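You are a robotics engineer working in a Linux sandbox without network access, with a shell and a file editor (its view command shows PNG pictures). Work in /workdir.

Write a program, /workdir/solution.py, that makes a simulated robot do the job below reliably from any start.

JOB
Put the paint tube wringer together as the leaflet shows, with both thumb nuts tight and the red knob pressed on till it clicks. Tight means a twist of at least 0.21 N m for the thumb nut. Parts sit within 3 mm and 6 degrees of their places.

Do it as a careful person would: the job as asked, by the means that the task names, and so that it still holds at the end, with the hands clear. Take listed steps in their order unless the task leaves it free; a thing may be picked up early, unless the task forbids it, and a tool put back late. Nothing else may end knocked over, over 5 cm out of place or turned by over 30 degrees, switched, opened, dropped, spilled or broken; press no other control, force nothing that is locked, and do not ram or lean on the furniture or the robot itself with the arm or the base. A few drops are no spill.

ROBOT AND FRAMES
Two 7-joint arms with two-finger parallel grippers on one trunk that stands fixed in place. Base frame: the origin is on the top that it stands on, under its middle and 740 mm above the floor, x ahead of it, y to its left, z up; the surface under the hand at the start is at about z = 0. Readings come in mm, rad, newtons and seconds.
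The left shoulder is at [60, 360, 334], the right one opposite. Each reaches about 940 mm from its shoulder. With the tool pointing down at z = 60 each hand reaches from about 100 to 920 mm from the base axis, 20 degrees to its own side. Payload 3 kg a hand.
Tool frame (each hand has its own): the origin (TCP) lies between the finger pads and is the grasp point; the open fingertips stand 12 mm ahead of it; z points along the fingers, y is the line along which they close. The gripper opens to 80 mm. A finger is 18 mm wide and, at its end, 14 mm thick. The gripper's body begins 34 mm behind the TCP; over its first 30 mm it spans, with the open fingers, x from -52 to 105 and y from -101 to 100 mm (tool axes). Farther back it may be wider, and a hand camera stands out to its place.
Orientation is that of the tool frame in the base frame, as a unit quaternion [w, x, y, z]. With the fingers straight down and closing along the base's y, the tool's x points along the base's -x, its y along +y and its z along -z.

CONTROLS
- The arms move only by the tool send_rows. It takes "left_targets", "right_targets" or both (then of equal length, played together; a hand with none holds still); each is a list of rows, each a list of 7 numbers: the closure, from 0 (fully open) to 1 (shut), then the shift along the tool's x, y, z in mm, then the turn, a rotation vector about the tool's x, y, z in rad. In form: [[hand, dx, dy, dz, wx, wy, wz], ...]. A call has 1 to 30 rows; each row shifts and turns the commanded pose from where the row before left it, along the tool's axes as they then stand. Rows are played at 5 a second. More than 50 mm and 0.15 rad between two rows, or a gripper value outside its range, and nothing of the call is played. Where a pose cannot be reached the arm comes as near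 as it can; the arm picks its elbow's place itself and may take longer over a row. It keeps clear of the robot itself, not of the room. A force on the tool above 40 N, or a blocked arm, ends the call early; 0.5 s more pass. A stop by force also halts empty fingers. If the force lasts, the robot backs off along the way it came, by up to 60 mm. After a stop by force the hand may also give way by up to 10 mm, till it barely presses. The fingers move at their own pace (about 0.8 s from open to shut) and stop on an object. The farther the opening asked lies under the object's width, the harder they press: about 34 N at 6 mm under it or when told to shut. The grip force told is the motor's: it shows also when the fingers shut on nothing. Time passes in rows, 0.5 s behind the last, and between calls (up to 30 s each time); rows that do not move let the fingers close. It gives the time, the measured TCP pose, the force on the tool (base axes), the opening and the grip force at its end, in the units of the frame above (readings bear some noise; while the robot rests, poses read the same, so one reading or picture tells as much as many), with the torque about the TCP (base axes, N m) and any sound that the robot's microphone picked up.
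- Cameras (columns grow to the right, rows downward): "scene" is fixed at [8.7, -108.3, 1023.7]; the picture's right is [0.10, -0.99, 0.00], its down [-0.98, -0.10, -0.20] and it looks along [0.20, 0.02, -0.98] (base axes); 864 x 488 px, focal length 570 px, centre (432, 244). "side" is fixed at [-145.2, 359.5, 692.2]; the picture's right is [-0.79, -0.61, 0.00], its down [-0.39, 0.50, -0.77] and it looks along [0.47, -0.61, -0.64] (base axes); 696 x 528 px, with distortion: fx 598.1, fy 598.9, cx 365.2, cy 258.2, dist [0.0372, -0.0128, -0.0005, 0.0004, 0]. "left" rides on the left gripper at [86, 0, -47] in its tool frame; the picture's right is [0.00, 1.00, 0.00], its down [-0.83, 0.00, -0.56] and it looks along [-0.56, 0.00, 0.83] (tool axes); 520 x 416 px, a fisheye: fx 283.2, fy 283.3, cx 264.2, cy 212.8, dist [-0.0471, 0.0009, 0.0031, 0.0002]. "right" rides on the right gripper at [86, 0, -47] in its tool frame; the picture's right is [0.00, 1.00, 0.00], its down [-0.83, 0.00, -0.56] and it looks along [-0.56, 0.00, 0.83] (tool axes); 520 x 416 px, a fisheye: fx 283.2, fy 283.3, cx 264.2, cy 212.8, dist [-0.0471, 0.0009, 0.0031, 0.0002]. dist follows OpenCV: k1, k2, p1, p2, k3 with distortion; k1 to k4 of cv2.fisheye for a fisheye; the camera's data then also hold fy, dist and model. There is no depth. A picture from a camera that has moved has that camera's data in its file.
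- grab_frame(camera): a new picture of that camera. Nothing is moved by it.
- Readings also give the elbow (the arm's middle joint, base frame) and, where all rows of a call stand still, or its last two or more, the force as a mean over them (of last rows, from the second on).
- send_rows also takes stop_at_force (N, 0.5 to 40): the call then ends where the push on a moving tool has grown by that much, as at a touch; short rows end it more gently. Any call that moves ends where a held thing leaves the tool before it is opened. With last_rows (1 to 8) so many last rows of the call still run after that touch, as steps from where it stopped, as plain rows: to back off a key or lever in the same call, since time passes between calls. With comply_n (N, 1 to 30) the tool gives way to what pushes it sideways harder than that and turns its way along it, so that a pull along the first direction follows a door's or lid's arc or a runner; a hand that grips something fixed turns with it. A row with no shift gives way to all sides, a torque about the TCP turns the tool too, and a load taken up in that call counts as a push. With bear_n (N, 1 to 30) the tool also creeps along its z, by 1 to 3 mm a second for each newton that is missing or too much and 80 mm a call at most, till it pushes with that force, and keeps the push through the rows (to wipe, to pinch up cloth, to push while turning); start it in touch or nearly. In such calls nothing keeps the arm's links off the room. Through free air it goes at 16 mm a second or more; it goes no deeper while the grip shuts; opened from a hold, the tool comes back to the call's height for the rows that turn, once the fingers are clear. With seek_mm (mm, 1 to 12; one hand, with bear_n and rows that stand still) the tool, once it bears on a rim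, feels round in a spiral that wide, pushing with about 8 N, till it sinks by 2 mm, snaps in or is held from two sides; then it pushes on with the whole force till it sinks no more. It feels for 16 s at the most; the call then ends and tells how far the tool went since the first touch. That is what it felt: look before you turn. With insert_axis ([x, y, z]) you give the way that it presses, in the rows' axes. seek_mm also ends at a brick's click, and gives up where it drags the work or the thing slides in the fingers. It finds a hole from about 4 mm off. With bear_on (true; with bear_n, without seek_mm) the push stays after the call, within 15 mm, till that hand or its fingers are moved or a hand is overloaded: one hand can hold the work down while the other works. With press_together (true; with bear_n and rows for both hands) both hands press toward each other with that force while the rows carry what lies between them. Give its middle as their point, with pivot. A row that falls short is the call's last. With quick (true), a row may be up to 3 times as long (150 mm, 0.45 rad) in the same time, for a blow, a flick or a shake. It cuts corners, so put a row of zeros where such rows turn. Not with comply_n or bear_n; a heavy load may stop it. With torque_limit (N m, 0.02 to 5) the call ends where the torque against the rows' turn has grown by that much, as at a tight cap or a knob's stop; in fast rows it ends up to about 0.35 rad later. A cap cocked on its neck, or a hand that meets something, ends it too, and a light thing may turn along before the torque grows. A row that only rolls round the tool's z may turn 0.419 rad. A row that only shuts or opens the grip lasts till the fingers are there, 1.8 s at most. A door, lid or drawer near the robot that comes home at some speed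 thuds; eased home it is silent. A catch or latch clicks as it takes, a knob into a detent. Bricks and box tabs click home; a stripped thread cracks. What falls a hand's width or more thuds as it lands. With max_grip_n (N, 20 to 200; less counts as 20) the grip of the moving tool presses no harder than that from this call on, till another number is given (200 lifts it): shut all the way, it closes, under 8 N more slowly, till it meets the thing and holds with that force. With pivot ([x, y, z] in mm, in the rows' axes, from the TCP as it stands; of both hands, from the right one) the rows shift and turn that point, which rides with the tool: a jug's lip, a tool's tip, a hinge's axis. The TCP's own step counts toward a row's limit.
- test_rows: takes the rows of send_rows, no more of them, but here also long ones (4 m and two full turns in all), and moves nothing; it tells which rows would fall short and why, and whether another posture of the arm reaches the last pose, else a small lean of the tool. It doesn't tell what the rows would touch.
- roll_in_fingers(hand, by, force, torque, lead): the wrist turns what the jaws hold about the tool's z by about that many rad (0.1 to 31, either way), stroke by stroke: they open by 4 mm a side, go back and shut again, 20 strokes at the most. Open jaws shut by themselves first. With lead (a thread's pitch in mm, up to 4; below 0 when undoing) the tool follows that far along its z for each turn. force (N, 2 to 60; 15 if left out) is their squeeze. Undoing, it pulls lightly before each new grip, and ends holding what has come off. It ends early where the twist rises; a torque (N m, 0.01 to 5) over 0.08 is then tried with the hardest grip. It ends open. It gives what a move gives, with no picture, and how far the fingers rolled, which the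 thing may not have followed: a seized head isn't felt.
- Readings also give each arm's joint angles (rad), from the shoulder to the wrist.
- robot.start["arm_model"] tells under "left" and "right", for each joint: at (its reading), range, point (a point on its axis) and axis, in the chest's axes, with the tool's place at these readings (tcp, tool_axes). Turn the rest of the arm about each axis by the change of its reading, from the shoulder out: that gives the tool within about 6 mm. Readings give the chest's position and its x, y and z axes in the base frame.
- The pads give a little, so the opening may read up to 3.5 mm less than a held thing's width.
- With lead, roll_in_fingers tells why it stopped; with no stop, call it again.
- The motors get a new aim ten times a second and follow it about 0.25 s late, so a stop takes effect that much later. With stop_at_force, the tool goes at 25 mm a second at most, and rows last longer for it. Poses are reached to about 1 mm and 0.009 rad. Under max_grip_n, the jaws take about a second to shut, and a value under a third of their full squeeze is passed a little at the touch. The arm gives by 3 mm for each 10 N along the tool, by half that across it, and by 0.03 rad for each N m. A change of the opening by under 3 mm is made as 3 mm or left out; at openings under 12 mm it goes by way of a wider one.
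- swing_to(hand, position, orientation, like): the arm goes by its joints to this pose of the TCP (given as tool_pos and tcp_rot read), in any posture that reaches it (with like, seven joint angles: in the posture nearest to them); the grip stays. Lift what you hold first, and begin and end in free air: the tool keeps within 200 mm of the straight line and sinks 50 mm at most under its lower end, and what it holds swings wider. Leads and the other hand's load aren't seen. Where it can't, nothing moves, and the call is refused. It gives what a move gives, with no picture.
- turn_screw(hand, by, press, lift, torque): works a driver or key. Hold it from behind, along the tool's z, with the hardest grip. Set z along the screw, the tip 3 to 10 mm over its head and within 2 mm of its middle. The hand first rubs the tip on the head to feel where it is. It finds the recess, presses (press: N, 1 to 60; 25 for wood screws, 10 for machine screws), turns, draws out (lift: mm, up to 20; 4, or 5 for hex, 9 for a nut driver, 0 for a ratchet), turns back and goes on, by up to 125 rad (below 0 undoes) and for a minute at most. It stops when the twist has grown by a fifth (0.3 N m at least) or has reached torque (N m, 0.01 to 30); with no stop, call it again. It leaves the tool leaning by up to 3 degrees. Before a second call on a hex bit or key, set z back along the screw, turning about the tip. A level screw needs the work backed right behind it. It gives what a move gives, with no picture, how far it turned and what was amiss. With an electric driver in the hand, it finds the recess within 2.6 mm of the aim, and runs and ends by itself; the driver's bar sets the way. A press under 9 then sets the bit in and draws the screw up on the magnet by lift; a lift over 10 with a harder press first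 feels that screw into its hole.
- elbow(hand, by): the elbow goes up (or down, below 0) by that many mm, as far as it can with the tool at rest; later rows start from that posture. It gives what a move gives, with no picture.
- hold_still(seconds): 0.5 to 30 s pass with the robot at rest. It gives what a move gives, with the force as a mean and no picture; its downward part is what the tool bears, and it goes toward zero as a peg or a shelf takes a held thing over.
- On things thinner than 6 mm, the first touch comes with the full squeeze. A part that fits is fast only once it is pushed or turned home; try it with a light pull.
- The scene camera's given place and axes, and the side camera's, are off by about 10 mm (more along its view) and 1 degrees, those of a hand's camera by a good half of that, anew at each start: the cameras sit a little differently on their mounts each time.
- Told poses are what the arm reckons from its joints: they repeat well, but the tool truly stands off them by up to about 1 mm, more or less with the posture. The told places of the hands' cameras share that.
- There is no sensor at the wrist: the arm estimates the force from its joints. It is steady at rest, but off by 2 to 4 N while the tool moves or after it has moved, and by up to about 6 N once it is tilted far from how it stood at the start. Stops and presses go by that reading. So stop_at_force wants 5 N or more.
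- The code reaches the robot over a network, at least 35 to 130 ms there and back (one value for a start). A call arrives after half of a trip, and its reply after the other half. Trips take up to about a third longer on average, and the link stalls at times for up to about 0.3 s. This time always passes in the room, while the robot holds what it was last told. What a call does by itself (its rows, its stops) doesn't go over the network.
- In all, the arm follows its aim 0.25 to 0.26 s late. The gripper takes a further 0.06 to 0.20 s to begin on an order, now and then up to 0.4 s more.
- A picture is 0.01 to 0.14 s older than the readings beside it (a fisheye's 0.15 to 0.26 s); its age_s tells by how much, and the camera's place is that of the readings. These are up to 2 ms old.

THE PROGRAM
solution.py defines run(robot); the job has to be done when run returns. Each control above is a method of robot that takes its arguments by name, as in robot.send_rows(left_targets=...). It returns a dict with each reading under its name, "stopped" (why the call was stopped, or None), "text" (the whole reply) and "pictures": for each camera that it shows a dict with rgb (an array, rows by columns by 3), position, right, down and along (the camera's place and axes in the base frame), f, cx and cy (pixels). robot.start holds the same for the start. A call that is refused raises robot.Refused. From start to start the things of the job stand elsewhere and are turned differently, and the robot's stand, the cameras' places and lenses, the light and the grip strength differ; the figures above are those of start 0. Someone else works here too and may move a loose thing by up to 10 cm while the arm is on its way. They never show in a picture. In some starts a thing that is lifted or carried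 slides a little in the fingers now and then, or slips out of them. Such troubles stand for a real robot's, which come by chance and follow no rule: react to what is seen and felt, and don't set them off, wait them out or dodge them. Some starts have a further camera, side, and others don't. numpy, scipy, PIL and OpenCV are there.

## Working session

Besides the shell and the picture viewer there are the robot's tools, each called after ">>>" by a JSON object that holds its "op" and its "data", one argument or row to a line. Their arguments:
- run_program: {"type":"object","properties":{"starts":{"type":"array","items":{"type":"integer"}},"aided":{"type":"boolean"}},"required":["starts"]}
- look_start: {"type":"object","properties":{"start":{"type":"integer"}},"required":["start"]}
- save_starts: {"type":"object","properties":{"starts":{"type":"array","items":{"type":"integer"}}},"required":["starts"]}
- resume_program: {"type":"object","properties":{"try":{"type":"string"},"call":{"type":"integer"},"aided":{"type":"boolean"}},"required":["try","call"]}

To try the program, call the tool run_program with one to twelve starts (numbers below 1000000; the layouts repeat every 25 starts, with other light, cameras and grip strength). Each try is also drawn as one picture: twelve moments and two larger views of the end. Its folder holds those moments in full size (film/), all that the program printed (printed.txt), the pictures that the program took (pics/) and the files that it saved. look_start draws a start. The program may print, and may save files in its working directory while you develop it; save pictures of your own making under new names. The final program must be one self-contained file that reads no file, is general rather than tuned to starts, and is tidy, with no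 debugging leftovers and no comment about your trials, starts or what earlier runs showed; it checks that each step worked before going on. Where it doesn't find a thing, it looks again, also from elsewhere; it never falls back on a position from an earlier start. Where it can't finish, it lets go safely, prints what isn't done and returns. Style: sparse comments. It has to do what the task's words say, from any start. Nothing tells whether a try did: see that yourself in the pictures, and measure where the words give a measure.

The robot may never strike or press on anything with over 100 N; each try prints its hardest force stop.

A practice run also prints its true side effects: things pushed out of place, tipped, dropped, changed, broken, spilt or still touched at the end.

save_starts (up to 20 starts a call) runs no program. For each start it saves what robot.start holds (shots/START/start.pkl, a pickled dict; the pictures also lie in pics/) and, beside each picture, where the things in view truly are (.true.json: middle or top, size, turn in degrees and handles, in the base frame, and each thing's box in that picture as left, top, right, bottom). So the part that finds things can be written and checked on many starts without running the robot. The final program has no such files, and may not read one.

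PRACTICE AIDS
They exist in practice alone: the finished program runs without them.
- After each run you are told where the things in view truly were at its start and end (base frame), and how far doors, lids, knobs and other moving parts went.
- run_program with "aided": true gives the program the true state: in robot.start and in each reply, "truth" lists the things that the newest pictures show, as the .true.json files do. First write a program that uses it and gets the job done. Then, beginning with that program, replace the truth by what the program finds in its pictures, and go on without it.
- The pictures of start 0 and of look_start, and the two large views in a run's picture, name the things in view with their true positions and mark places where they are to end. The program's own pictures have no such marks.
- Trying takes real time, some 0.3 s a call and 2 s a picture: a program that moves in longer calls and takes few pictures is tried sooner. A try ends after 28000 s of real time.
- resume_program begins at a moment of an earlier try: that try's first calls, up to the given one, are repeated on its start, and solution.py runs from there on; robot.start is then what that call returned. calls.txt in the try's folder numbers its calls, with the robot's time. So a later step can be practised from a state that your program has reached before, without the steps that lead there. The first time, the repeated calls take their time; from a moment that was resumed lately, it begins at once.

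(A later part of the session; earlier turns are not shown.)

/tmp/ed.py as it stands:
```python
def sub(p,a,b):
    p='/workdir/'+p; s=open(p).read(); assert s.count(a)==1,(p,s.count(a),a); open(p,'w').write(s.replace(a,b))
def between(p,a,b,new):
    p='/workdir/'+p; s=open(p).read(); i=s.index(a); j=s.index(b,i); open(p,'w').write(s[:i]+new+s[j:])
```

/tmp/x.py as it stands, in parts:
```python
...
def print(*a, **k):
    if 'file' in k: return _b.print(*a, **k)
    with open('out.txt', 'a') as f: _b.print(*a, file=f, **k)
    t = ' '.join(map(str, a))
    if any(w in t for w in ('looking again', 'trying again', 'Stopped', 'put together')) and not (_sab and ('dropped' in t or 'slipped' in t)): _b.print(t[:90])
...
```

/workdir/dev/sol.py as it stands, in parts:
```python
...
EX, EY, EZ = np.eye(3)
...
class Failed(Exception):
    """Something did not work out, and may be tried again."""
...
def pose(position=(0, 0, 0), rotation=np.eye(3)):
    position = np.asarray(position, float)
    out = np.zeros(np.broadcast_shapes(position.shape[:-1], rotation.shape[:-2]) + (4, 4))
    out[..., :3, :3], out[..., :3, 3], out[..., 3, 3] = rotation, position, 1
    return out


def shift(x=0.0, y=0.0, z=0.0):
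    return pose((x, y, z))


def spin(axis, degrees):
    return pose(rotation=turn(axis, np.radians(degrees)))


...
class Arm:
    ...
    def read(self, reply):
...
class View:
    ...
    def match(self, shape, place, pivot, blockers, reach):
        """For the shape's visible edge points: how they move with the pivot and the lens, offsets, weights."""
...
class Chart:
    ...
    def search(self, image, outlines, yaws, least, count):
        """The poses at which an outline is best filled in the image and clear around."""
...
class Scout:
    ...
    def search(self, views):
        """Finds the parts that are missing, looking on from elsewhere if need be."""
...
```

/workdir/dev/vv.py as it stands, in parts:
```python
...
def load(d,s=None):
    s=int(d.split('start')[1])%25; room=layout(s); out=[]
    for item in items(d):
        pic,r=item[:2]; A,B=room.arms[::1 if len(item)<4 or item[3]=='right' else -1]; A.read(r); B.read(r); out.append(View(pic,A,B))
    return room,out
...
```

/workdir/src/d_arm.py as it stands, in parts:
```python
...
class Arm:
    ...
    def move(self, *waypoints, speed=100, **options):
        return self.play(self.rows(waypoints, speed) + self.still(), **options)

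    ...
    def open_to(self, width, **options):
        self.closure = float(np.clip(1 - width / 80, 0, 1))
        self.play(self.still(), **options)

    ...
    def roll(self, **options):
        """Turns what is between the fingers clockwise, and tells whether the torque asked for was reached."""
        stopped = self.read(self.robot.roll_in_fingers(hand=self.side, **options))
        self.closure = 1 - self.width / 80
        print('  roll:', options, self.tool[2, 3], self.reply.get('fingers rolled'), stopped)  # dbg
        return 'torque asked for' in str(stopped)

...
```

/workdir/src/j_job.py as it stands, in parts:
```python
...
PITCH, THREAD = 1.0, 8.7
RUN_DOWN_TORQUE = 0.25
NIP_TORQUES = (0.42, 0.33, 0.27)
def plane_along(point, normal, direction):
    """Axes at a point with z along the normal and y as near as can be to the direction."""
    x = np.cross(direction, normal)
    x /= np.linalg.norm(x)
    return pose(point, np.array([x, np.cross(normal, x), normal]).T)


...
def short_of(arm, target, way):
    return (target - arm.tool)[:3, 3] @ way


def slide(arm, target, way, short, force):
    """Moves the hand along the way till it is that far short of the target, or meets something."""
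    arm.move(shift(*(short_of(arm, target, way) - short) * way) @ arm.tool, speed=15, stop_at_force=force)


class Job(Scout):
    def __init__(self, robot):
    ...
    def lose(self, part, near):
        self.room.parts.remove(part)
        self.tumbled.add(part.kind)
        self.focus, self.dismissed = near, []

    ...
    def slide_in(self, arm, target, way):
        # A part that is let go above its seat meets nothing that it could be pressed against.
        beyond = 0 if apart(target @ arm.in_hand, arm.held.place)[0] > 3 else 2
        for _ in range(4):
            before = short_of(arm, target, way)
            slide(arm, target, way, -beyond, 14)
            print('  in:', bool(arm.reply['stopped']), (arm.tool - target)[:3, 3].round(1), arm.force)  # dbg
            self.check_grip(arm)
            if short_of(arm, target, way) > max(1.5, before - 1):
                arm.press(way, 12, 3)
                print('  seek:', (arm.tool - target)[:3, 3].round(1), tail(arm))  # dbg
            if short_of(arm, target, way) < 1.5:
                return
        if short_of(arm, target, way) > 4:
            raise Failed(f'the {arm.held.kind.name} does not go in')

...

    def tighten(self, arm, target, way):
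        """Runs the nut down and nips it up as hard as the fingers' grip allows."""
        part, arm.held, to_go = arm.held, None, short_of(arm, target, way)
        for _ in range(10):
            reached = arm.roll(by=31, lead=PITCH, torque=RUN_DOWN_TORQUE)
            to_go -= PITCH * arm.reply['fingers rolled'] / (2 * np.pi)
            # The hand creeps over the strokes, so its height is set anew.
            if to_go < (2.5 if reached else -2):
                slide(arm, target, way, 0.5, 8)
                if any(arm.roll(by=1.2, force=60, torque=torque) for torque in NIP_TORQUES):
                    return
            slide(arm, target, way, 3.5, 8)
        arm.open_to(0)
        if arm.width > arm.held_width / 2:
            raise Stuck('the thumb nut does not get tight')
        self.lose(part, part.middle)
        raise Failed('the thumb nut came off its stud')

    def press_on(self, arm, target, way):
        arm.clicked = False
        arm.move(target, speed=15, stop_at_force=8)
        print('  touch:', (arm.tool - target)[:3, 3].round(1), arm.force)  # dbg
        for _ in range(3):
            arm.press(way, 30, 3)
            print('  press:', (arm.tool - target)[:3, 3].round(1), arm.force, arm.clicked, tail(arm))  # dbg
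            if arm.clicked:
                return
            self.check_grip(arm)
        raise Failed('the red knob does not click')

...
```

```bash
cd /workdir && cat > dev/ro.py <<'EOF'
import sys,re,glob,pickle,numpy as np
np.set_printoptions(suppress=True,linewidth=200,precision=2)
st=pickle.load(open(glob.glob('/workdir/shots/*/start.pkl')[0],'rb'))
R={s:np.array(st['arm_model'][s]['range']) for s in ('left','right')}
if '-r' in sys.argv: print(R['right'].T, R['left'].T)
for pat in [a for a in sys.argv[1:] if a[0]!='-']:
  for d in sorted(glob.glob(f'/workdir/runs/{pat}*')):
    L=open(d+'/log.txt').read().split('\n'); seqs=[]; last=-9
    for i,l in enumerate(L):
        m=re.match(r"(\d+) roll_in_fingers \{'hand': '(\w+)', 'by': ([\d.]+)",l)
        if not m: continue
        n,side,by=int(m[1]),m[2],float(m[3]); t=L[i+1]
        g=lambda k: np.array(eval(re.search(side+'_'+k+r': (\[.*?\])',t)[1]))
        q,p=g('joint angles'),g('tool_pos')
        if n-last>8: seqs.append([])
        last=n
        mar=np.minimum(q-R[side][:,0],R[side][:,1]-q)
        seqs[-1].append((n,side,by,p,q,mar,float(re.search(r'fingers rolled: ([-\d.]+)',t)[1]),(re.search(r'stopped: (.*)',t) or [0,''])[1][:22]))
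    for s in seqs:
        P=np.array([x[3] for x in s]); drift=np.abs(P[:,:2]-P[0,:2]).max()
        bad=[x[7] for x in s if x[7] and 'twist' not in x[7]]
        M=np.min([x[5] for x in s],0)
        print(d[-11:],s[0][0],s[0][1][0],'n',len(s),'drift %.1f'%drift,'q',s[0][4],'min margin j%d %.3f'%(M.argmin()+1,M.min()),[round(x[6]) for x in s],set(bad) or '')
EOF
python3 dev/ro.py -r 034 041 042 | cut -c1-220
```

```text
[[-2.86 -1.73 -2.86  0.1  -2.86 -0.58 -3.65]
 [ 2.86  1.73  2.86  3.04  2.86  3.12  2.08]] [[-2.86 -1.73 -2.86  0.1  -2.86 -0.58 -3.65]
 [ 2.86  1.73  2.86  3.04  2.86  3.12  2.08]]
034_start15 364 r n 5 drift 3.5 q [-0.43  0.17  0.72  2.58  2.87 -0.45  1.6 ] min margin j5 -0.014 [17, 16, 0, 5, 0] {'the arm has no room fo'}
034_start15 410 r n 5 drift 1.2 q [-1.88 -0.46  1.48  2.82 -2.2  -0.57  1.62] min margin j6 -0.002 [21, 16, 2, 1, 0] 
034_start17 328 r n 4 drift 0.6 q [ 1.41  0.43 -1.45  2.69 -2.25 -0.57  1.94] min margin j5 -0.002 [13, 15, 10, 0] 
034_start17 402 r n 4 drift 0.4 q [ 1.2   0.43 -1.62  2.8  -2.24 -0.57  1.57] min margin j5 -0.016 [18, 16, 4, 0] 
034_start19 369 r n 4 drift 0.9 q [ 2.41 -0.24 -2.08  2.6   2.67 -0.48  1.8 ] min margin j6 0.082 [19, 16, 2, 0] 
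034_start19 417 r n 4 drift 0.7 q [ 1.51 -0.13 -1.59  2.72  2.88 -0.42  1.58] min margin j5 -0.014 [20, 16, 2, 0] 
034_start20 276 r n 5 drift 0.3 q [-0.29 -0.33  1.    2.96  0.68  0.47  2.07] min margin j7 0.004 [18, 16, 4, 1, 0] 
034_start20 377 r n 4 drift 0.7 q [ 1.63  0.42 -1.61  2.77 -2.27 -0.57  1.7 ] min margin j6 0.004 [21, 16, 2, 0] 
034_start21 426 r n 5 drift 1.7 q [-1.49  0.11  1.59  2.76  2.88 -0.39  1.68] min margin j5 -0.014 [17, 16, 5, 1, 1] 
034_start21 501 r n 4 drift 1.2 q [-2.2   0.09  1.88  2.81  2.88 -0.38  1.62] min margin j5 -0.014 [20, 16, 2, 0] 
034_start22 364 r n 4 drift 0.6 q [ 0.26 -0.05  0.52  2.81  0.08  0.39  1.76] min margin j4 0.213 [18, 16, 4, 0] 
034_start22 409 r n 6 drift 2.8 q [ 0.04  0.18  0.66  2.54  2.88 -0.46  1.74] min margin j5 -0.016 [20, 12, 0, 5, 1, 0] {'the arm has no room fo'}
034_start23 280 r n 4 drift 0.6 q [ 2.4  -0.23 -2.08  2.6   2.72 -0.47  1.75] min margin j6 -0.005 [18, 16, 5, 0] 
034_start23 358 r n 4 drift 0.7 q [ 1.24  0.44 -1.64  2.8  -2.24 -0.57  1.65] min margin j6 0.002 [18, 16, 5, 0] 
034_start24 364 r n 4 drift 0.5 q [ 1.37  0.42 -1.4   2.67 -2.27 -0.57  1.96] min margin j5 -0.006 [13, 15, 9, 0] 
034_start24 408 r n 4 drift 2.4 q [ 1.9  -0.12 -1.97  2.7   2.88 -0.42  1.68] min margin j5 -0.014 [20, 16, 4, 0] 
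/034_start4 370 r n 5 drift 0.7 q [ 2.41 -0.2  -2.04  2.62  2.67 -0.46  1.85] min margin j7 0.026 [19, 16, 2, 1, 0] 
/034_start4 414 r n 4 drift 1.3 q [-1.92 -0.44  1.51  2.8  -2.23 -0.57  1.73] min margin j6 -0.000 [19, 16, 5, 0] 
/034_start8 350 r n 4 drift 0.6 q [ 2.48  0.96 -1.62  2.88  1.34  1.01  1.76] min margin j4 0.086 [20, 16, 4, 0] 
/034_start8 421 r n 5 drift 0.7 q [ 2.27 -0.15 -1.87  2.69  2.77 -0.43  2.07] min margin j7 0.002 [11, 9, 15, 2, 0] 
041_start25 361 r n 4 drift 1.0 q [ 0.24 -0.07  0.54  2.83  0.07  0.36  1.78] min margin j4 0.208 [20, 16, 2, 0] 
041_start25 435 r n 5 drift 0.8 q [-0.    0.21  0.7   2.52  2.85 -0.5   1.96] min margin j5 -0.014 [8, 12, 6, 12, 0] 
041_start26 390 r n 4 drift 1.1 q [-1.72 -0.42  1.69  2.69 -2.26 -0.57  1.98] min margin j6 0.007 [11, 15, 11, 0] 
041_start26 432 r n 5 drift 0.9 q [-1.83 -0.46  1.43  2.83 -2.2  -0.56  1.72] min margin j6 -0.009 [18, 16, 4, 1, 0] 
041_start31 386 r n 6 drift 2.6 q [-0.47  0.16  0.76  2.59  2.86 -0.45  1.95] min margin j5 -0.018 [11, 12, 6, 3, 6, 0] {'the arm has no room fo'}
041_start31 471 r n 4 drift 0.7 q [ 1.27  0.46 -1.68  2.83 -2.18 -0.57  1.97] min margin j6 0.004 [12, 15, 11, 0] 
041_start32 413 r n 4 drift 1.9 q [-0.62 -0.25  1.52  2.78  0.63  0.46  2.07] min margin j7 -0.000 [18, 16, 4, 0] 
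041_start32 509 r n 4 drift 1.2 q [-1.37 -0.42  1.77  2.63 -2.31 -0.57  1.6 ] min margin j6 0.005 [16, 16, 6, 0] 
041_start34 404 r n 5 drift 0.4 q [ 1.41  0.44 -1.44  2.68 -2.24 -0.58  1.94] min margin j6 -0.000 [10, 7, 15, 7, 0] 
041_start34 446 r n 4 drift 0.8 q [ 1.25  0.46 -1.66  2.83 -2.17 -0.57  1.59] min margin j6 0.007 [18, 16, 6, 0] 
041_start35 310 r n 4 drift 1.0 q [-0.32 -0.32  1.05  2.97  0.7   0.44  2.08] min margin j7 -0.002 [21, 16, 2, 0] 
041_start35 387 r n 7 drift 0.3 q [ 1.61  0.45 -1.58  2.78 -2.23 -0.57  1.96] min margin j6 -0.002 [9, 12, 15, 6, 0, 1, 0] 
041_start36 341 r n 5 drift 1.2 q [ 1.22  0.42 -1.44  2.69 -2.29 -0.57  1.99] min margin j6 0.005 [12, 15, 12, 1, 0] 
041_start36 385 r n 4 drift 0.4 q [ 1.    0.42 -1.6   2.77 -2.24 -0.57  1.73] min margin j6 0.007 [20, 16, 2, 0] 
041_start37 540 r n 5 drift 4.2 q [-0.56  0.16  0.83  2.59  2.88 -0.44  2.04] min margin j5 -0.018 [4, 15, 3, 15, 0] {'the arm has no room fo'}
041_start37 627 r n 5 drift 1.4 q [-1.92 -0.45  1.51  2.81 -2.21 -0.57  1.72] min margin j6 0.005 [19, 16, 4, 1, 0] 
041_start38 642 r n 4 drift 0.5 q [-0.3  -0.33  1.03  2.97  0.7   0.44  2.08] min margin j7 -0.002 [16, 16, 5, 0] 
041_start38 784 r n 5 drift 1.4 q [ 2.34 -0.15 -1.92  2.69  2.75 -0.43  1.84] min margin j6 0.086 [19, 16, 2, 1, 0] 
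041_start41 312 r n 6 drift 7.7 q [-0.43  0.17  0.72  2.58  2.87 -0.44  1.59] min margin j5 -0.020 [17, 3, 0, 15, 3, 0] {'the arm has no room fo'}
041_start41 585 r n 5 drift 0.7 q [-1.83 -0.45  1.43  2.81 -2.25 -0.57  1.68] min margin j6 0.005 [19, 16, 7, 1, 0] 
041_start43 330 r n 4 drift 0.7 q [-0.3  -0.31  1.02  2.97  0.69  0.43  2.08] min margin j7 -0.010 [21, 16, 2, 0] 
041_start43 371 r n 5 drift 0.9 q [ 1.62  0.44 -1.59  2.77 -2.25 -0.57  1.76] min margin j5 -0.013 [21, 16, 13, 1, 0] 
041_start46 372 r n 5 drift 1.3 q [-1.64 -0.47  1.4   2.87 -2.21 -0.57  1.87] min margin j6 0.002 [12, 16, 10, 1, 0] 
041_start46 555 r n 8 drift 1.3 q [-2.04 -0.5   1.31  2.93 -2.16 -0.59 -1.62] min margin j6 -0.017 [2, 4, 7, 12, 8, 3, 1, 0] {'the force on the tool '}
042_start27 499 r n 4 drift 1.1 q [ 2.5   0.96 -1.63  2.89  1.34  0.99  1.68] min margin j4 0.105 [18, 16, 4, 0] 
042_start27 593 r n 6 drift 1.0 q [ 2.26 -0.14 -1.86  2.7   2.77 -0.42  2.07] min margin j6 -0.014 [10, 15, 12, 1, 1, 0] 
042_start28 306 r n 4 drift 0.3 q [ 2.5   0.94 -1.62  2.89  1.34  0.98  1.68] min margin j4 0.133 [21, 16, 2, 0] 
042_start28 350 r n 4 drift 0.9 q [ 1.64  0.44 -1.62  2.79 -2.21 -0.57  1.72] min margin j6 0.007 [20, 16, 2, 0] 
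042_start29 406 r n 6 drift 0.4 q [ 1.42  0.44 -1.46  2.69 -2.24 -0.57  2.07] min margin j6 -0.014 [6, 8, 15, 8, 1, 0] {'the arm has no room fo'}
042_start29 449 r n 4 drift 0.7 q [ 1.24  0.45 -1.64  2.81 -2.21 -0.57  1.7 ] min margin j6 0.002 [19, 16, 5, 0] 
042_start30 329 r n 4 drift 0.4 q [ 2.51  0.94 -1.62  2.9   1.36  0.96  1.66] min margin j4 0.131 [17, 16, 5, 0] 
042_start30 404 r n 6 drift 1.4 q [ 2.19 -0.15 -1.82  2.69  2.8  -0.42  2.  ] min margin j7 0.002 [12, 15, 10, 4, 1, 0] 
042_start33 335 r n 4 drift 0.6 q [ 2.51  0.95 -1.62  2.9   1.36  0.96  1.68] min margin j4 0.121 [21, 16, 2, 0] 
042_start33 414 r n 5 drift 0.6 q [ 1.68  0.47 -1.65  2.81 -2.18 -0.57  1.7 ] min margin j6 0.005 [18, 12, 8, 1, 1] 
042_start39 325 r n 5 drift 0.6 q [ 2.5   0.95 -1.63  2.89  1.33  0.98  1.68] min margin j4 0.135 [21, 16, 2, 1, 0] 
042_start39 369 r n 5 drift 1.7 q [-0.89  0.11  1.26  2.68  2.87 -0.43  1.68] min margin j5 -0.014 [19, 9, 10, 1, 0] 
042_start40 346 r n 5 drift 1.2 q [ 1.4   0.41 -1.43  2.68 -2.3  -0.56  2.08] min margin j7 -0.002 [10, 8, 9, 10, 0] 
042_start40 391 r n 4 drift 1.0 q [-1.89 -0.45  1.49  2.81 -2.2  -0.57  1.71] min margin j6 0.002 [19, 16, 2, 0] 
042_start42 313 r n 10 drift 23.2 q [-0.42  0.16  0.71  2.58  2.88 -0.46  1.93] min margin j5 -0.020 [9, 15, 7, 3, 0, 0, 0, 0, 0, 0] {'the jaws are shut, and', 'the grip shut on nothi', 'the arm has no room fo'}
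042_start42 407 l n 2 drift 0.2 q [ 1.02  0.8   0.22  1.47 -0.2   0.91 -0.01] min margin j2 0.929 [5, 0] 
042_start42 473 r n 4 drift 0.9 q [ 1.9  -0.13 -1.97  2.69  2.87 -0.41  1.69] min margin j5 -0.016 [20, 16, 2, 0] 
042_start44 364 r n 4 drift 0.4 q [ 2.43 -0.23 -2.08  2.6   2.66 -0.48  1.93] min margin j6 0.019 [19, 16, 3, 0] 
042_start44 408 r n 5 drift 1.5 q [-1.92 -0.45  1.5   2.82 -2.19 -0.57  1.6 ] min margin j6 0.002 [18, 16, 4, 1, 0] 
042_start45 284 r n 4 drift 0.5 q [-0.33 -0.33  1.06  2.97  0.7   0.44  2.08] min margin j7 -0.000 [19, 16, 4, 0] 
042_start45 326 r n 4 drift 0.3 q [ 1.68  0.46 -1.66  2.81 -2.19 -0.57  1.61] min margin j6 0.004 [18, 16, 7, 1] 
042_start47 458 r n 4 drift 0.4 q [ 0.3  -0.04  0.48  2.83  0.08  0.35  1.75] min margin j4 0.211 [20, 16, 2, 0] 
042_start47 678 r n 5 drift 3.1 q [ 0.09  0.19  0.61  2.54  2.88 -0.46  1.64] min margin j5 -0.014 [18, 7, 3, 10, 0] 
042_start48 291 r n 4 drift 0.8 q [ 2.4  -0.21 -2.07  2.6   2.72 -0.48  1.85] min margin j6 0.028 [19, 16, 3, 0] 
042_start48 366 r n 5 drift 0.7 q [ 1.26  0.45 -1.66  2.81 -2.22 -0.57  1.65] min margin j6 0.002 [18, 16, 5, 1, 0] 
```

```bash
cd /workdir && cat > dev/ro2.py <<'EOF'
import sys,re,glob,pickle,numpy as np
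np.set_printoptions(suppress=True,linewidth=200,precision=2)
rows=[]
for pat in sys.argv[1:]:
  for d in sorted(glob.glob(f'/workdir/runs/{pat}*')):
    L=open(d+'/log.txt').read().split('\n')
    for i,l in enumerate(L):
        m=re.match(r"(\d+) roll_in_fingers \{'hand': '(\w+)', 'by': 31",l)
        if not m: continue
        side=m[2]; t=L[i+1]; b=L[i-1]
        g=lambda k,t: np.array(eval(re.search(side+'_'+k+r': (\[.*?\])',t)[1]))
        try: q0,p0=g('joint angles',b),g('tool_pos',b)
        except TypeError: continue
        q,p=g('joint angles',t),g('tool_pos',t)
        stop=(re.search(r'stopped: (.*)',t) or [0,''])[1][:18]
        if 'twist' in stop or 'jaws' in stop or 'nothing' in t: continue
        fam='A' if q0[4]>2.5 else 'B' if q0[5]<0 else 'C'
        rows.append((fam,q0[6],q0[4],q0[5],q[6],float(re.search(r'fingers rolled: ([-\d.]+)',t)[1]),int(re.search(r'strokes: (\d+)',t)[1]),np.linalg.norm((p-p0)[:2]),stop,d[-6:]+':'+m[1]))
for r in sorted(rows): print('%s q7 %5.2f q5 %5.2f q6 %5.2f -> %5.2f rolled %4.1f n%d drift %.1f %s %s'%r)
EOF
python3 dev/ro2.py 041 042 | cut -c1-120
```

```text
A q7 -2.48 q5  2.65 q6 -0.54 ->  1.96 rolled  8.3 n9 drift 0.2  tart25:435
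A q7 -1.88 q5  2.54 q6 -0.47 ->  2.07 rolled 10.5 n9 drift 0.5  tart27:593
A q7 -1.80 q5  2.57 q6 -0.47 ->  1.69 rolled 19.5 n7 drift 0.8  tart42:473
A q7 -1.66 q5  2.58 q6 -0.45 ->  1.68 rolled 19.4 n7 drift 0.5  tart39:369
A q7 -1.64 q5  2.58 q6 -0.46 ->  1.84 rolled 19.4 n7 drift 1.2  tart38:784
A q7 -0.98 q5  2.59 q6 -0.51 ->  1.85 rolled 18.7 n7 drift 1.1  tart48:291
A q7 -0.93 q5  2.55 q6 -0.50 ->  1.93 rolled 18.7 n7 drift 0.5  tart44:364
A q7 -0.89 q5  2.58 q6 -0.48 ->  2.00 rolled 11.5 n8 drift 0.3  tart30:404
A q7 -0.44 q5  2.69 q6 -0.48 ->  1.64 rolled 18.0 n7 drift 0.4  tart47:678
A q7  0.22 q5  2.68 q6 -0.46 ->  1.59 rolled 17.3 n7 drift 1.8  tart41:312
A q7  1.02 q5  2.69 q6 -0.47 ->  1.95 rolled 10.6 n7 drift 0.4  tart31:386
A q7  1.02 q5  2.67 q6 -0.47 ->  2.04 rolled  4.0 n7 drift 4.1 the arm has no roo tart37:540
A q7  1.58 q5  2.88 q6 -0.46 ->  1.92 rolled  6.6 n7 drift 0.3  tart42:317
A q7  1.59 q5  2.88 q6 -0.44 ->  2.04 rolled  3.2 n7 drift 3.2 the arm has no roo tart41:314
A q7  1.64 q5  2.88 q6 -0.46 ->  1.93 rolled  6.6 n7 drift 0.2  tart47:680
A q7  1.64 q5  2.84 q6 -0.41 ->  2.08 rolled  9.7 n8 drift 1.5  tart30:408
A q7  1.68 q5  2.88 q6 -0.42 ->  1.69 rolled 15.7 n6 drift 0.9  tart42:475
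A q7  1.74 q5  2.88 q6 -0.44 ->  2.05 rolled  3.5 n8 drift 4.4  tart37:544
A q7  1.76 q5  2.81 q6 -0.42 ->  2.06 rolled  8.7 n8 drift 1.7  tart39:371
A q7  1.83 q5  2.66 q6 -0.48 ->  1.93 rolled  8.7 n7 drift 0.9  tart42:313
A q7  1.85 q5  2.75 q6 -0.43 ->  1.83 rolled 15.7 n6 drift 1.5  tart38:786
A q7  1.85 q5  2.72 q6 -0.48 ->  1.85 rolled 15.7 n6 drift 0.2  tart48:293
A q7  1.92 q5  2.66 q6 -0.48 ->  1.95 rolled 15.7 n6 drift 0.4  tart44:366
A q7  1.92 q5  2.88 q6 -0.46 ->  2.05 rolled  3.5 n8 drift 3.0  tart42:319
A q7  1.92 q5  2.88 q6 -0.46 ->  2.05 rolled  2.9 n7 drift 2.9 the arm has no roo tart31:392
A q7  1.93 q5  2.88 q6 -0.47 ->  2.05 rolled  3.5 n8 drift 4.2  tart47:682
A q7  1.94 q5  2.87 q6 -0.45 ->  1.58 rolled 15.4 n6 drift 0.8  tart42:315
A q7  1.95 q5  2.86 q6 -0.45 ->  2.05 rolled 12.3 n6 drift 0.1  tart31:388
A q7  1.96 q5  2.85 q6 -0.50 ->  2.05 rolled 12.2 n6 drift 0.4  tart25:437
A q7  2.02 q5  2.79 q6 -0.42 ->  1.69 rolled 15.4 n6 drift 1.5  tart30:406
A q7  2.05 q5  2.88 q6 -0.49 ->  1.93 rolled  5.9 n8 drift 0.7  tart25:439
A q7  2.05 q5  2.87 q6 -0.44 ->  1.75 rolled 15.4 n6 drift 5.9  tart37:542
A q7  2.05 q5  2.88 q6 -0.46 ->  2.04 rolled  0.0 n5 drift 6.3 the arm has no roo tart42:323
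A q7  2.05 q5  2.88 q6 -0.45 ->  1.75 rolled 15.4 n6 drift 9.2  tart41:318
A q7  2.05 q5  2.88 q6 -0.45 ->  2.05 rolled  0.0 n5 drift 3.1 the arm has no roo tart41:316
A q7  2.05 q5  2.88 q6 -0.46 ->  2.05 rolled  0.0 n5 drift 3.9 the arm has no roo tart42:321
A q7  2.05 q5  2.88 q6 -0.46 ->  1.92 rolled  6.0 n8 drift 0.5  tart31:390
A q7  2.07 q5  2.77 q6 -0.42 ->  1.76 rolled 15.4 n6 drift 0.6  tart27:595
B q7 -3.30 q5 -2.78 q6 -0.40 ->  1.87 rolled 12.1 n9 drift 0.4  tart46:372
B q7 -3.27 q5 -2.63 q6 -0.49 ->  1.98 rolled 11.2 n9 drift 0.6  tart26:390
B q7 -3.20 q5 -2.65 q6 -0.45 ->  1.76 rolled 21.1 n7 drift 0.1  tart43:371
B q7 -3.11 q5 -2.70 q6 -0.47 ->  1.99 rolled 11.9 n9 drift 0.1  tart36:341
B q7 -3.09 q5 -2.66 q6 -0.44 ->  1.97 rolled 11.9 n9 drift 0.2  tart31:471
B q7 -2.23 q5 -2.60 q6 -0.45 ->  1.72 rolled 20.1 n7 drift 0.5  tart28:350
B q7 -2.17 q5 -2.17 q6 -0.54 -> -1.98 rolled  7.0 n7 drift 1.1  tart46:559
B q7 -2.03 q5 -2.63 q6 -0.45 ->  1.73 rolled 19.9 n7 drift 0.9  tart36:385
B q7 -1.98 q5 -2.60 q6 -0.41 -> -1.89 rolled 12.0 n8 drift 1.1  tart46:561
B q7 -1.85 q5 -2.29 q6 -0.49 -> -1.69 rolled  8.2 n8 drift 2.1  tart46:563
B q7 -1.65 q5 -2.68 q6 -0.48 ->  2.08 rolled 10.3 n9 drift 1.3  tart40:346
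B q7 -1.56 q5 -2.20 q6 -0.54 -> -2.17 rolled  4.1 n4 drift 0.5 the force on the t tart46:557
B q7 -1.36 q5 -2.59 q6 -0.45 ->  1.71 rolled 19.2 n7 drift 0.9  tart40:391
B q7 -1.11 q5 -2.57 q6 -0.47 ->  1.68 rolled 18.9 n7 drift 1.4  tart41:585
B q7 -0.90 q5 -2.58 q6 -0.43 -> -1.62 rolled  2.4 n2 drift 0.2 the force on the t tart46:555
B q7 -0.89 q5 -2.66 q6 -0.48 ->  1.94 rolled  9.6 n9 drift 0.7  tart34:404
B q7 -0.83 q5 -2.59 q6 -0.46 ->  1.72 rolled 18.7 n7 drift 0.1  tart37:627
B q7 -0.80 q5 -2.62 q6 -0.46 ->  1.70 rolled 18.7 n7 drift 1.2  tart29:449
B q7 -0.42 q5 -2.57 q6 -0.46 ->  1.61 rolled 18.2 n7 drift 0.8  tart45:326
B q7 -0.30 q5 -2.59 q6 -0.45 ->  1.72 rolled 18.2 n7 drift 0.8  tart26:432
B q7 -0.18 q5 -2.56 q6 -0.45 ->  1.70 rolled 18.0 n7 drift 1.0  tart33:414
B q7 -0.09 q5 -2.67 q6 -0.48 ->  2.07 rolled  6.0 n9 drift 0.4 the arm has no roo tart29:406
B q7 -0.07 q5 -2.56 q6 -0.46 ->  1.60 rolled 17.8 n7 drift 0.6  tart44:408
B q7 -0.04 q5 -2.60 q6 -0.46 ->  1.59 rolled 17.8 n7 drift 1.1  tart34:446
B q7 -0.02 q5 -2.60 q6 -0.45 ->  1.65 rolled 17.8 n7 drift 0.5  tart48:366
B q7  1.45 q5 -2.51 q6 -0.53 ->  1.60 rolled 16.1 n6 drift 1.1  tart32:509
B q7  1.59 q5 -2.17 q6 -0.57 ->  1.61 rolled 15.7 n6 drift 0.7  tart34:448
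B q7  1.59 q5 -2.30 q6 -0.57 ->  1.57 rolled 15.7 n6 drift 1.3  tart32:511
B q7  1.60 q5 -2.19 q6 -0.57 ->  1.62 rolled 15.7 n6 drift 0.4  tart44:410
B q7  1.60 q5 -2.50 q6 -0.49 ->  1.96 rolled  9.1 n8 drift 0.3  tart35:387
B q7  1.64 q5 -2.27 q6 -0.57 ->  0.33 rolled 11.8 n6 drift 1.7  tart36:345
B q7  1.65 q5 -2.22 q6 -0.57 ->  1.65 rolled 15.7 n6 drift 0.4  tart48:368
B q7  1.67 q5 -2.24 q6 -0.53 ->  1.76 rolled 15.9 n6 drift 0.0  tart45:328
B q7  1.68 q5 -2.24 q6 -0.56 ->  1.67 rolled 15.7 n6 drift 0.1  tart41:587
B q7  1.68 q5 -2.25 q6 -0.57 -> -0.90 rolled  6.2 n8 drift 0.1  tart35:393
B q7  1.70 q5 -2.18 q6 -0.57 ->  1.96 rolled 11.9 n8 drift 0.1  tart33:416
B q7  1.70 q5 -2.21 q6 -0.57 ->  1.69 rolled 15.7 n6 drift 0.6  tart29:451
B q7  1.71 q5 -2.20 q6 -0.57 ->  1.71 rolled 15.7 n6 drift 1.3  tart40:393
B q7  1.71 q5 -2.19 q6 -0.56 ->  1.73 rolled 15.7 n6 drift 0.8  tart26:434
B q7  1.72 q5 -2.21 q6 -0.57 ->  1.68 rolled 15.7 n6 drift 1.2  tart37:629
B q7  1.72 q5 -2.23 q6 -0.56 ->  1.73 rolled 15.7 n6 drift 0.4  tart36:387
B q7  1.72 q5 -2.21 q6 -0.57 ->  1.70 rolled 15.7 n6 drift 0.9  tart28:352
B q7  1.76 q5 -2.25 q6 -0.57 ->  1.74 rolled 15.7 n6 drift 0.5  tart43:373
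B q7  1.86 q5 -2.20 q6 -0.56 ->  1.68 rolled 15.5 n6 drift 0.3  tart46:374
B q7  1.95 q5 -2.25 q6 -0.58 ->  1.94 rolled  6.6 n9 drift 0.2  tart34:406
B q7  1.97 q5 -2.19 q6 -0.57 ->  1.64 rolled 15.4 n6 drift 0.3  tart31:473
B q7  1.98 q5 -2.26 q6 -0.57 ->  1.60 rolled 15.4 n6 drift 1.0  tart26:392
B q7  1.99 q5 -2.25 q6 -0.57 ->  2.01 rolled 11.6 n8 drift 0.5  tart35:389
B q7  1.99 q5 -2.29 q6 -0.57 ->  1.64 rolled 15.4 n6 drift 0.4  tart36:343
B q7  1.99 q5 -2.24 q6 -0.57 ->  1.62 rolled 15.4 n6 drift 0.4  tart34:408
B q7  2.01 q5 -2.23 q6 -0.57 ->  1.63 rolled 15.4 n6 drift 0.9  tart29:410
B q7  2.04 q5 -2.29 q6 -0.57 ->  1.92 rolled  9.4 n8 drift 0.2  tart40:350
B q7  2.05 q5 -2.26 q6 -0.57 ->  1.68 rolled 15.4 n6 drift 1.2  tart35:391
B q7  2.07 q5 -2.25 q6 -0.58 ->  1.97 rolled  8.4 n8 drift 1.2  tart29:408
B q7  2.08 q5 -2.30 q6 -0.56 ->  2.00 rolled  8.4 n8 drift 1.3  tart40:348
C q7 -3.09 q5  1.11 q6  0.65 ->  1.68 rolled 20.6 n7 drift 1.3  tart33:335
C q7 -3.08 q5  1.09 q6  0.63 ->  1.68 rolled 20.6 n7 drift 0.1  tart39:325
C q7 -3.08 q5  1.09 q6  0.65 ->  1.68 rolled 20.6 n7 drift 0.7  tart28:306
C q7 -3.00 q5  0.98 q6  0.56 ->  2.08 rolled 20.6 n7 drift 0.6  tart43:330
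C q7 -3.00 q5  0.97 q6  0.58 ->  2.08 rolled 20.6 n7 drift 0.4  tart35:310
C q7 -2.97 q5  0.08 q6  0.37 ->  1.78 rolled 20.4 n7 drift 0.5  tart25:361
C q7 -2.96 q5  0.07 q6  0.39 ->  1.75 rolled 20.4 n7 drift 0.4  tart47:458
C q7 -1.47 q5  1.02 q6  0.61 ->  2.08 rolled 19.0 n7 drift 0.4  tart45:284
C q7 -1.03 q5  1.15 q6  0.74 ->  1.68 rolled 18.5 n7 drift 0.4  tart27:499
C q7 -0.74 q5  0.65 q6  0.47 ->  2.07 rolled 18.5 n7 drift 2.2  tart32:413
C q7  0.55 q5  1.13 q6  0.71 ->  1.66 rolled 16.9 n6 drift 0.2  tart30:329
C q7  1.11 q5  1.09 q6  0.68 ->  2.08 rolled 16.4 n6 drift 0.5  tart38:642
C q7  1.66 q5  1.36 q6  0.96 ->  1.67 rolled 15.7 n6 drift 0.4  tart30:331
C q7  1.68 q5  1.34 q6  0.99 ->  1.68 rolled 15.7 n6 drift 0.4  tart27:501
C q7  1.68 q5  1.34 q6  0.98 ->  1.67 rolled 15.7 n6 drift 0.0  tart39:327
C q7  1.68 q5  1.36 q6  0.96 ->  1.69 rolled 15.7 n6 drift 0.3  tart33:337
C q7  1.68 q5  1.34 q6  0.98 ->  1.70 rolled 15.7 n6 drift 0.3  tart28:308
C q7  1.74 q5  0.09 q6  0.36 ->  1.75 rolled 15.7 n6 drift 0.1  tart47:460
C q7  1.79 q5  0.06 q6  0.36 ->  1.81 rolled 15.7 n6 drift 0.6  tart25:363
C q7  2.05 q5  0.66 q6  0.47 ->  2.08 rolled 15.7 n6 drift 1.3  tart32:415
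C q7  2.06 q5  0.72 q6  0.44 ->  2.09 rolled 15.7 n6 drift 0.7  tart43:332
C q7  2.06 q5  0.73 q6  0.45 ->  2.07 rolled 15.7 n6 drift 0.8  tart35:312
C q7  2.06 q5  0.72 q6  0.46 ->  2.06 rolled 15.7 n6 drift 0.6  tart38:644
C q7  2.08 q5  0.70 q6  0.44 ->  2.08 rolled 15.7 n6 drift 0.2  tart45:286
```

```bash
cd /workdir && grep -A1 -E '^(55[3-9]|56[0-9]) ' runs/041_start46/log.txt | grep -v '^--' | sed -E 's/right_//g; s/\| elbow[^|]*//; s/\| mean force[^|]*//' | cut -c1-480; grep -h 'camera fitted' runs/041_start46/out.txt | cut -c1-200; grep -l 'passed its limit' runs/0[234]*/log.txt
```

```text
553 send_rows {'targets': [[1.0, -0.4585612773226444, -0.1464222599531695, -0.7114845268606302, -0.0007311575273106104, 0.0028227442827498243, -0.0017792095052704912], [1.0, 0.0, 0.0, 0.0, 0.0, 0.0, 0.0]]} 
    clock: 1010.7 | tool_pos: [244.3, -445.7, 128.7] | tcp_rot: [-0.002, 0.992, -0.126, -0.002] | wrist_force: [0.0, -0.5, 0.9] | moment: [0.19, -0.13, -0.22] | gripper_width: 27.5 | finger_force: 28.7 | joint angles: [-1.73, -0.197, 1.131, 2.822, -2.71, -0.445, -0.745] | right joints allow a turn about the tool's z of: [3.316, -2.967]
554 send_rows , -0.0005200006036884597, 0.0014009351668036914], [1.0, -0.02241219724265875, 0.012740896163506932, 2.5640783096667406, -0.00024542177978568547, -0.0005200006036884621, 0.0014009351668036944], [1.0, 0.0, 0.0, 0.0, 0.0, 0.0, 0.0]], 'stop_at_force': 6} 
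    clock: 1012.3 | tool_pos: [243.3, -444.9, 119.5] | tcp_rot: [-0.002, 0.991, -0.13, -0.001] | wrist_force: [0.2, -0.2, 0.8] | moment: [0.22, -0.22, -0.08] | gripper_width: 27.5 | finger_force: 29.4 | joint angles: [-1.913, -0.23, 1.276, 2.845, -2.583, -0.429, -0.901] | right joints allow a turn about the tool's z of: [1.047, -2.967] | stopped in row 5 (right hand): the force on the tool changed by as much as was asked; the commanded pose now lies on the row's line, as far 
555 roll_in_fingers {'hand': 'right', 'by': 31, 'lead': 1.0, 'torque': 0.25} 
    clock: 1026.3 | tool_pos: [243.5, -444.9, 120.5] | tcp_rot: [-0.002, 1.0, -0.02, -0.002] | wrist_force: [-13.0, 12.7, -0.9] | moment: [0.44, 0.0, -0.05] | gripper_width: 27.5 | finger_force: 16.4 | joint angles: [-2.04, -0.501, 1.312, 2.93, -2.157, -0.593, -1.621] | stops so far: 1, the hardest at 40 N | stopped: the force on the tool passed its limit at 40 N (the readings are from after the stop); the commanded pose is now the measured one | fingers rolled: 2.374 | strok
556 send_rows 8424129094797e-19, -1.94153296660366e-18], [0.65625, 0.0017587999416832645, 0.011803003241766419, 1.8415915595240762, 6.484838346942992e-19, -6.218424129094797e-19, -1.94153296660366e-18], [0.65625, 0.0, 0.0, 0.0, 0.0, 0.0, 0.0]], 'stop_at_force': 8} 
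    clock: 1028.0 | tool_pos: [242.7, -444.8, 116.0] | tcp_rot: [-0.002, 1.0, -0.027, -0.002] | wrist_force: [-0.3, 0.3, 0.0] | moment: [0.12, -0.3, 0.16] | gripper_width: 27.5 | finger_force: 0.8 | joint angles: [-2.047, -0.44, 1.323, 2.922, -2.203, -0.538, -1.562] | right joints allow a turn about the tool's z of: [0.0, -2.793] | stops so far: 1, the hardest at 40 N
557 roll_in_fingers {'hand': 'right', 'by': 31, 'lead': 1.0, 'torque': 0.25} 
    clock: 1059.3 | tool_pos: [243.0, -445.2, 115.0] | tcp_rot: [0.0, 0.967, 0.256, 0.002] | wrist_force: [-15.5, 7.0, -0.7] | moment: [0.24, 0.03, -0.07] | gripper_width: 27.2 | finger_force: 17.9 | joint angles: [-2.047, -0.45, 1.316, 2.934, -2.171, -0.539, -2.171] | stops so far: 2, the hardest at 40 N | stopped: the force on the tool passed its limit at 40 N (the readings are from after the stop); the commanded pose is now the measured one | fingers rolled: 4.084 | stroke
558 send_rows {'targets': [[0.66, 0.014249464237037657, 0.0010234576452603505, -1.8189588801257486, -5.1612530422755854e-20, 2.2548064476867527e-21, 2.4409392251080504e-17], [0.66, 0.0, 0.0, 0.0, 0.0, 0.0, 0.0]], 'stop_at_force': 8} 
    clock: 1060.1 | tool_pos: [241.8, -444.9, 115.6] | tcp_rot: [0.0, 0.968, 0.253, 0.002] | wrist_force: [8.5, -5.6, 0.8] | moment: [0.3, -0.05, 0.0] | gripper_width: 28.6 | finger_force: 4.3 | joint angles: [-2.042, -0.452, 1.309, 2.937, -2.171, -0.541, -2.168] | right joints allow a turn about the tool's z of: [0.0, -2.269] | stops so far: 2, the hardest at 40 N | stopped in row 1 (right hand): the force on the tool changed by as much as was asked; the commanded pose now l
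559 roll_in_fingers {'hand': 'right', 'by': 31, 'lead': 1.0, 'torque': 0.25} 
    clock: 1120.2 | tool_pos: [242.7, -445.5, 113.5] | tcp_rot: [0.005, 0.914, 0.406, 0.001] | wrist_force: [-0.3, 0.4, -0.7] | moment: [0.05, -0.19, 0.02] | gripper_width: 42.2 | finger_force: 0.0 | joint angles: [-1.925, -0.209, 1.299, 2.85, -2.599, -0.389, -1.976] | stops so far: 2, the hardest at 40 N | fingers rolled: 6.981 | strokes: 7
560 send_rows 9766672202198e-17], [0.4724999999999999, 0.0027917556084844364, 0.017855608533750456, -1.660240763298546, -4.704969477556555e-19, 6.502871762268798e-19, -8.079766672202198e-17], [0.4724999999999999, 0.0, 0.0, 0.0, 0.0, 0.0, 0.0]], 'stop_at_force': 8} 
    clock: 1121.4 | tool_pos: [242.8, -444.8, 117.4] | tcp_rot: [0.005, 0.914, 0.406, 0.001] | wrist_force: [-0.4, -0.1, -0.4] | moment: [0.13, -0.26, 0.1] | gripper_width: 42.2 | finger_force: 0.1 | joint angles: [-1.874, -0.223, 1.248, 2.852, -2.595, -0.407, -1.977] | right joints allow a turn about the tool's z of: [0.873, -1.92] | stops so far: 2, the hardest at 40 N
561 roll_in_fingers {'hand': 'right', 'by': 31, 'lead': 1.0, 'torque': 0.25} 
    clock: 1190.4 | tool_pos: [243.1, -445.9, 115.8] | tcp_rot: [0.004, 0.987, 0.162, 0.001] | wrist_force: [-0.5, 0.6, -0.5] | moment: [0.1, -0.2, -0.05] | gripper_width: 42.5 | finger_force: 0.0 | joint angles: [-2.014, -0.405, 1.299, 2.918, -2.244, -0.503, -1.894] | stops so far: 2, the hardest at 40 N | fingers rolled: 12.043 | strokes: 8
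562 send_rows {'targets': [[0.46875, 0.00457598580078411, 0.0071487142531054815, -1.020318647122778, 5.45863167969176e-19, 4.62402803479105e-19, -6.488243175543619e-17], [0.46875, 0.0, 0.0, 0.0, 0.0, 0.0, 0.0]], 'stop_at_force': 8} 
    clock: 1191.4 | tool_pos: [243.2, -446.1, 116.7] | tcp_rot: [0.004, 0.987, 0.162, 0.001] | wrist_force: [0.4, 0.9, -0.7] | moment: [-0.02, -0.05, -0.14] | gripper_width: 42.5 | finger_force: 0.2 | joint angles: [-1.997, -0.384, 1.288, 2.909, -2.285, -0.49, -1.848] | right joints allow a turn about the tool's z of: [0.175, -2.443] | stops so far: 2, the hardest at 40 N
563 roll_in_fingers {'hand': 'right', 'by': 31, 'lead': 1.0, 'torque': 0.25} 
    clock: 1256.1 | tool_pos: [244.8, -444.8, 114.7] | tcp_rot: [0.005, 0.972, 0.234, 0.002] | wrist_force: [0.3, -1.5, -0.1] | moment: [0.18, 0.04, -0.01] | gripper_width: 42.5 | finger_force: 0.1 | joint angles: [-1.939, -0.239, 1.299, 2.857, -2.532, -0.405, -1.688] | stops so far: 2, the hardest at 40 N | fingers rolled: 8.203 | strokes: 8
564 send_rows {'targets': [[0.46875, 0.011600487491522316, 0.021167805967252207, -2.112132491657036, 8.673617379884035e-19, 4.3366199574202886e-19, 2.886018591904493e-17], [0.46875, 0.0, 0.0, 0.0, 0.0, 0.0, 0.0]], 'stop_at_force': 8} 
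    clock: 1257.1 | tool_pos: [244.7, -444.7, 116.6] | tcp_rot: [0.005, 0.972, 0.234, 0.002] | wrist_force: [-0.2, -1.4, 0.4] | moment: [0.01, -0.15, 0.01] | gripper_width: 42.5 | finger_force: 0.0 | joint angles: [-1.915, -0.246, 1.276, 2.859, -2.532, -0.414, -1.688] | right joints allow a turn about the tool's z of: [0.698, -2.269] | stops so far: 2, the hardest at 40 N
565 roll_in_fingers {'hand': 'right', 'by': 31, 'lead': 1.0, 'torque': 0.25} 
    clock: 1293.4 | tool_pos: [242.8, -445.1, 115.1] | tcp_rot: [0.0, 0.987, 0.162, -0.002] | wrist_force: [-0.3, -1.1, 0.2] | moment: [0.11, 0.0, -0.06] | gripper_width: 42.2 | finger_force: 0.1 | joint angles: [-1.981, -0.272, 1.318, 2.866, -2.477, -0.431, -1.616] | stops so far: 2, the hardest at 40 N | fingers rolled: 2.827 | strokes: 4 | stopped: the twist at the wrist rose to the torque asked for
566 send_rows 'targets': [[0.4724999999999999, 0.00017845128996896165, 0.0023793736252173403, 1.2805742979498689, 3.595623224900724e-20, 2.1461072673556577e-19, -2.809080644444468e-22], [0.4724999999999999, 0.0, 0.0, 0.0, 0.0, 0.0, 0.0]], 'stop_at_force': 8} 
    clock: 1294.4 | tool_pos: [242.7, -445.0, 113.7] | tcp_rot: [0.0, 0.987, 0.161, -0.002] | wrist_force: [-0.6, -1.3, 0.2] | moment: [0.29, -0.12, -0.09] | gripper_width: 42.2 | finger_force: 0.0 | joint angles: [-1.991, -0.269, 1.328, 2.866, -2.477, -0.426, -1.616] | right joints allow a turn about the tool's z of: [0.524, -2.443] | stops so far: 2, the hardest at 40 N
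567 roll_in_fingers {'hand': 'right', 'by': 1.2, 'force': 60, 'torque': 0.42} 
    clock: 1310.1 | tool_pos: [242.3, -444.5, 117.6] | tcp_rot: [0.002, 0.997, 0.076, -0.002] | wrist_force: [-0.8, -1.7, 0.2] | moment: [0.06, -0.09, 0.12] | gripper_width: 42.2 | finger_force: 0.1 | joint angles: [-1.913, -0.241, 1.279, 2.852, -2.567, -0.422, -1.326] | stops so far: 2, the hardest at 40 N | fingers rolled: 1.204 | strokes: 2
568 roll_in_fingers {'hand': 'right', 'by': 1.2, 'force': 60, 'torque': 0.33} 
    clock: 1322.8 | tool_pos: [242.6, -445.0, 117.4] | tcp_rot: [0.0, 0.999, 0.043, -0.003] | wrist_force: [0.1, -1.1, 0.1] | moment: [0.19, -0.05, 0.02] | gripper_width: 42.2 | finger_force: 0.1 | joint angles: [-1.943, -0.25, 1.299, 2.852, -2.545, -0.429, -1.292] | stops so far: 2, the hardest at 40 N | fingers rolled: 0.017 | strokes: 2 | stopped: the twist at the wrist rose to the torque asked for
569 send_rows 7626, 0.0846743839215078], [0.4724999999999999, 0.4348554016572166, 0.09407464921122255, -2.827353133237011, 0.0012370245971775682, 0.0005346036439467641, 0.08467438392150788], [0.4724999999999999, 0.0, 0.0, 0.0, 0.0, 0.0, 0.0]], 'stop_at_force': 15} 
    clock: 1324.4 | tool_pos: [244.0, -445.8, 128.6] | tcp_rot: [-0.002, 0.992, -0.126, -0.003] | wrist_force: [-0.3, -1.2, -0.8] | moment: [0.22, -0.2, 0.01] | gripper_width: 42.2 | finger_force: 0.0 | joint angles: [-1.911, -0.356, 1.222, 2.873, -2.414, -0.517, -1.117] | right joints allow a turn about the tool's z of: [3.316, -2.967] | stops so far: 2, the hardest at 40 N
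#6 #7 #8 #9 right camera fitted, share 0.73 0 [  3.212   0.863 -14.205  -0.003   0.004  -0.008] [ 259.7 -400.3   -0.1] -0.1
runs/031_start16/log.txt
runs/032_start8/log.txt
runs/035_start5/log.txt
runs/035_start8/log.txt
runs/036_start14/log.txt
runs/037_start3/log.txt
runs/038_start17/log.txt
runs/041_start36/log.txt
runs/041_start46/log.txt
```

```bash
cd /workdir && cat > /tmp/e4.py <<'EOF'
import sys; sys.path.insert(0,'/tmp')
from ed import *
J='src/j_job.py'
between(J,'    def tighten(self, arm, target, way):','    def press_on(','''    def tighten(self, arm, target, way):
        """Runs the nut down and nips it up as hard as the fingers' grip allows."""
        part, arm.held, to_go = arm.held, None, short_of(arm, target, way)
        home, axis = arm.tool[:3, 3] + to_go * way, arm.tool[:3, 2]

        def centre(height):
            # The hand creeps over the strokes, and the wrist may end up against its limits.
            unwind = spin(EZ, -70 if arm.reply['stopped'] and not reached else 0)
            arm.open_to(arm.held_width + 16)
            arm.move(plane_along(home - height * way, axis, arm.tool[:3, 1]) @ unwind, speed=50, stop_at_force=8)

        for _ in range(10):
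            reached = arm.roll(by=31, lead=PITCH, torque=RUN_DOWN_TORQUE)
            to_go -= PITCH * arm.reply['fingers rolled'] / (2 * np.pi)
            if to_go < (2.5 if reached else -2):
                centre(0.5)
                if any(arm.roll(by=1.2, force=60, torque=torque) for torque in NIP_TORQUES):
                    return
            centre(3.5)
        self.lose(part, part.middle)
        raise Failed('the thumb nut does not get tight')

''')
sub(J,'''def slide(arm, target, way, short, force):
    """Moves the hand along the way till it is that far short of the target, or meets something."""
    arm.move(shift(*(short_of(arm, target, way) - short) * way) @ arm.tool, speed=15, stop_at_force=force)


''','')
sub(J,'''            slide(arm, target, way, -beyond, 14)
''','''            arm.move(pose((before + beyond) * way) @ arm.tool, speed=15, stop_at_force=14)
''')
sub('src/d_arm.py',"print('  roll:', options, self.tool[2, 3],","print('  roll:', options, self.tool[:3, 3], self.q[4:],")
EOF
python3 /tmp/e4.py; grep -n 'slide(' src/*.py; grep -o '\[step 6 call [0-9]*' runs/041_start46/out.txt runs/041_start41/out.txt; grep -o '\[step 5 call [0-9]*' runs/041_start41/out.txt; dev/res.sh 042_start42 5 "280 5 7"; cat dev/resume.txt
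```

```text
runs/041_start46/out.txt:[step 6 call 381
runs/041_start41/out.txt:[step 6 call 324
[step 5 call 275
042_start42 5 280 5 7
```

>>> {"op": "resume_program", "data": {
  "try": "042_start42",
  "call": 280,
  "aided": true
}}

```text
start 42: the program ran to its end; ended at 1210 s after 136 calls; force stops 0; side effects: none; picture: runs/043_start42/film.png
truly, at the start (base frame, mm): long axle roller middle [206.0, -178.0, 24.0], turned -29.0 degrees; short axle roller middle [161.0, -143.0, 24.0], turned -29.0 degrees; brass pressure block middle [266.0, -592.0, 9.0], turned -161.0 degrees; brass pressure block middle [228.0, -268.0, 9.0], turned 7.0 degrees; bridge plate middle [386.0, -579.0, 4.0], turned -95.0 degrees; tube guide middle [396.0, -432.0, 8.0], turned -122.0 degrees; thumb nut middle [169.0, -596.0, 8.0], turned 57.0 degrees; thumb nut middle [171.0, -464.0, 8.0], turned -62.0 degrees; red hand knob middle [399.0, -220.0, 29.0], turned 128.0 degrees; wringer leaflet middle [581.0, -421.0, 133.0], turned -81.0 degrees; wheel chock middle [391.0, -210.0, 12.0], turned -52.0 degrees
truly, at the end (base frame, mm): long axle roller middle [310.0, -359.0, 44.0], turned 0.0 degrees; short axle roller middle [310.0, -350.0, 68.0], turned -180.0 degrees; brass pressure block middle [310.0, -305.0, 81.0], turned 90.0 degrees; brass pressure block middle [310.0, -395.0, 81.0], turned 90.0 degrees; bridge plate middle [310.0, -350.0, 95.0], turned 90.0 degrees; tube guide middle [396.0, -432.0, 8.0], turned -122.0 degrees; thumb nut middle [327.0, -305.0, 106.0], turned 91.0 degrees; thumb nut middle [293.0, -395.0, 106.0], turned -2.0 degrees; red hand knob middle [399.0, -220.0, 29.0], turned 128.0 degrees; mold board middle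 [310.0, 580.0, 45.0], turned -90.0 degrees; pink mold half middle [306.0, 408.0, 13.0], turned -87.0 degrees
```

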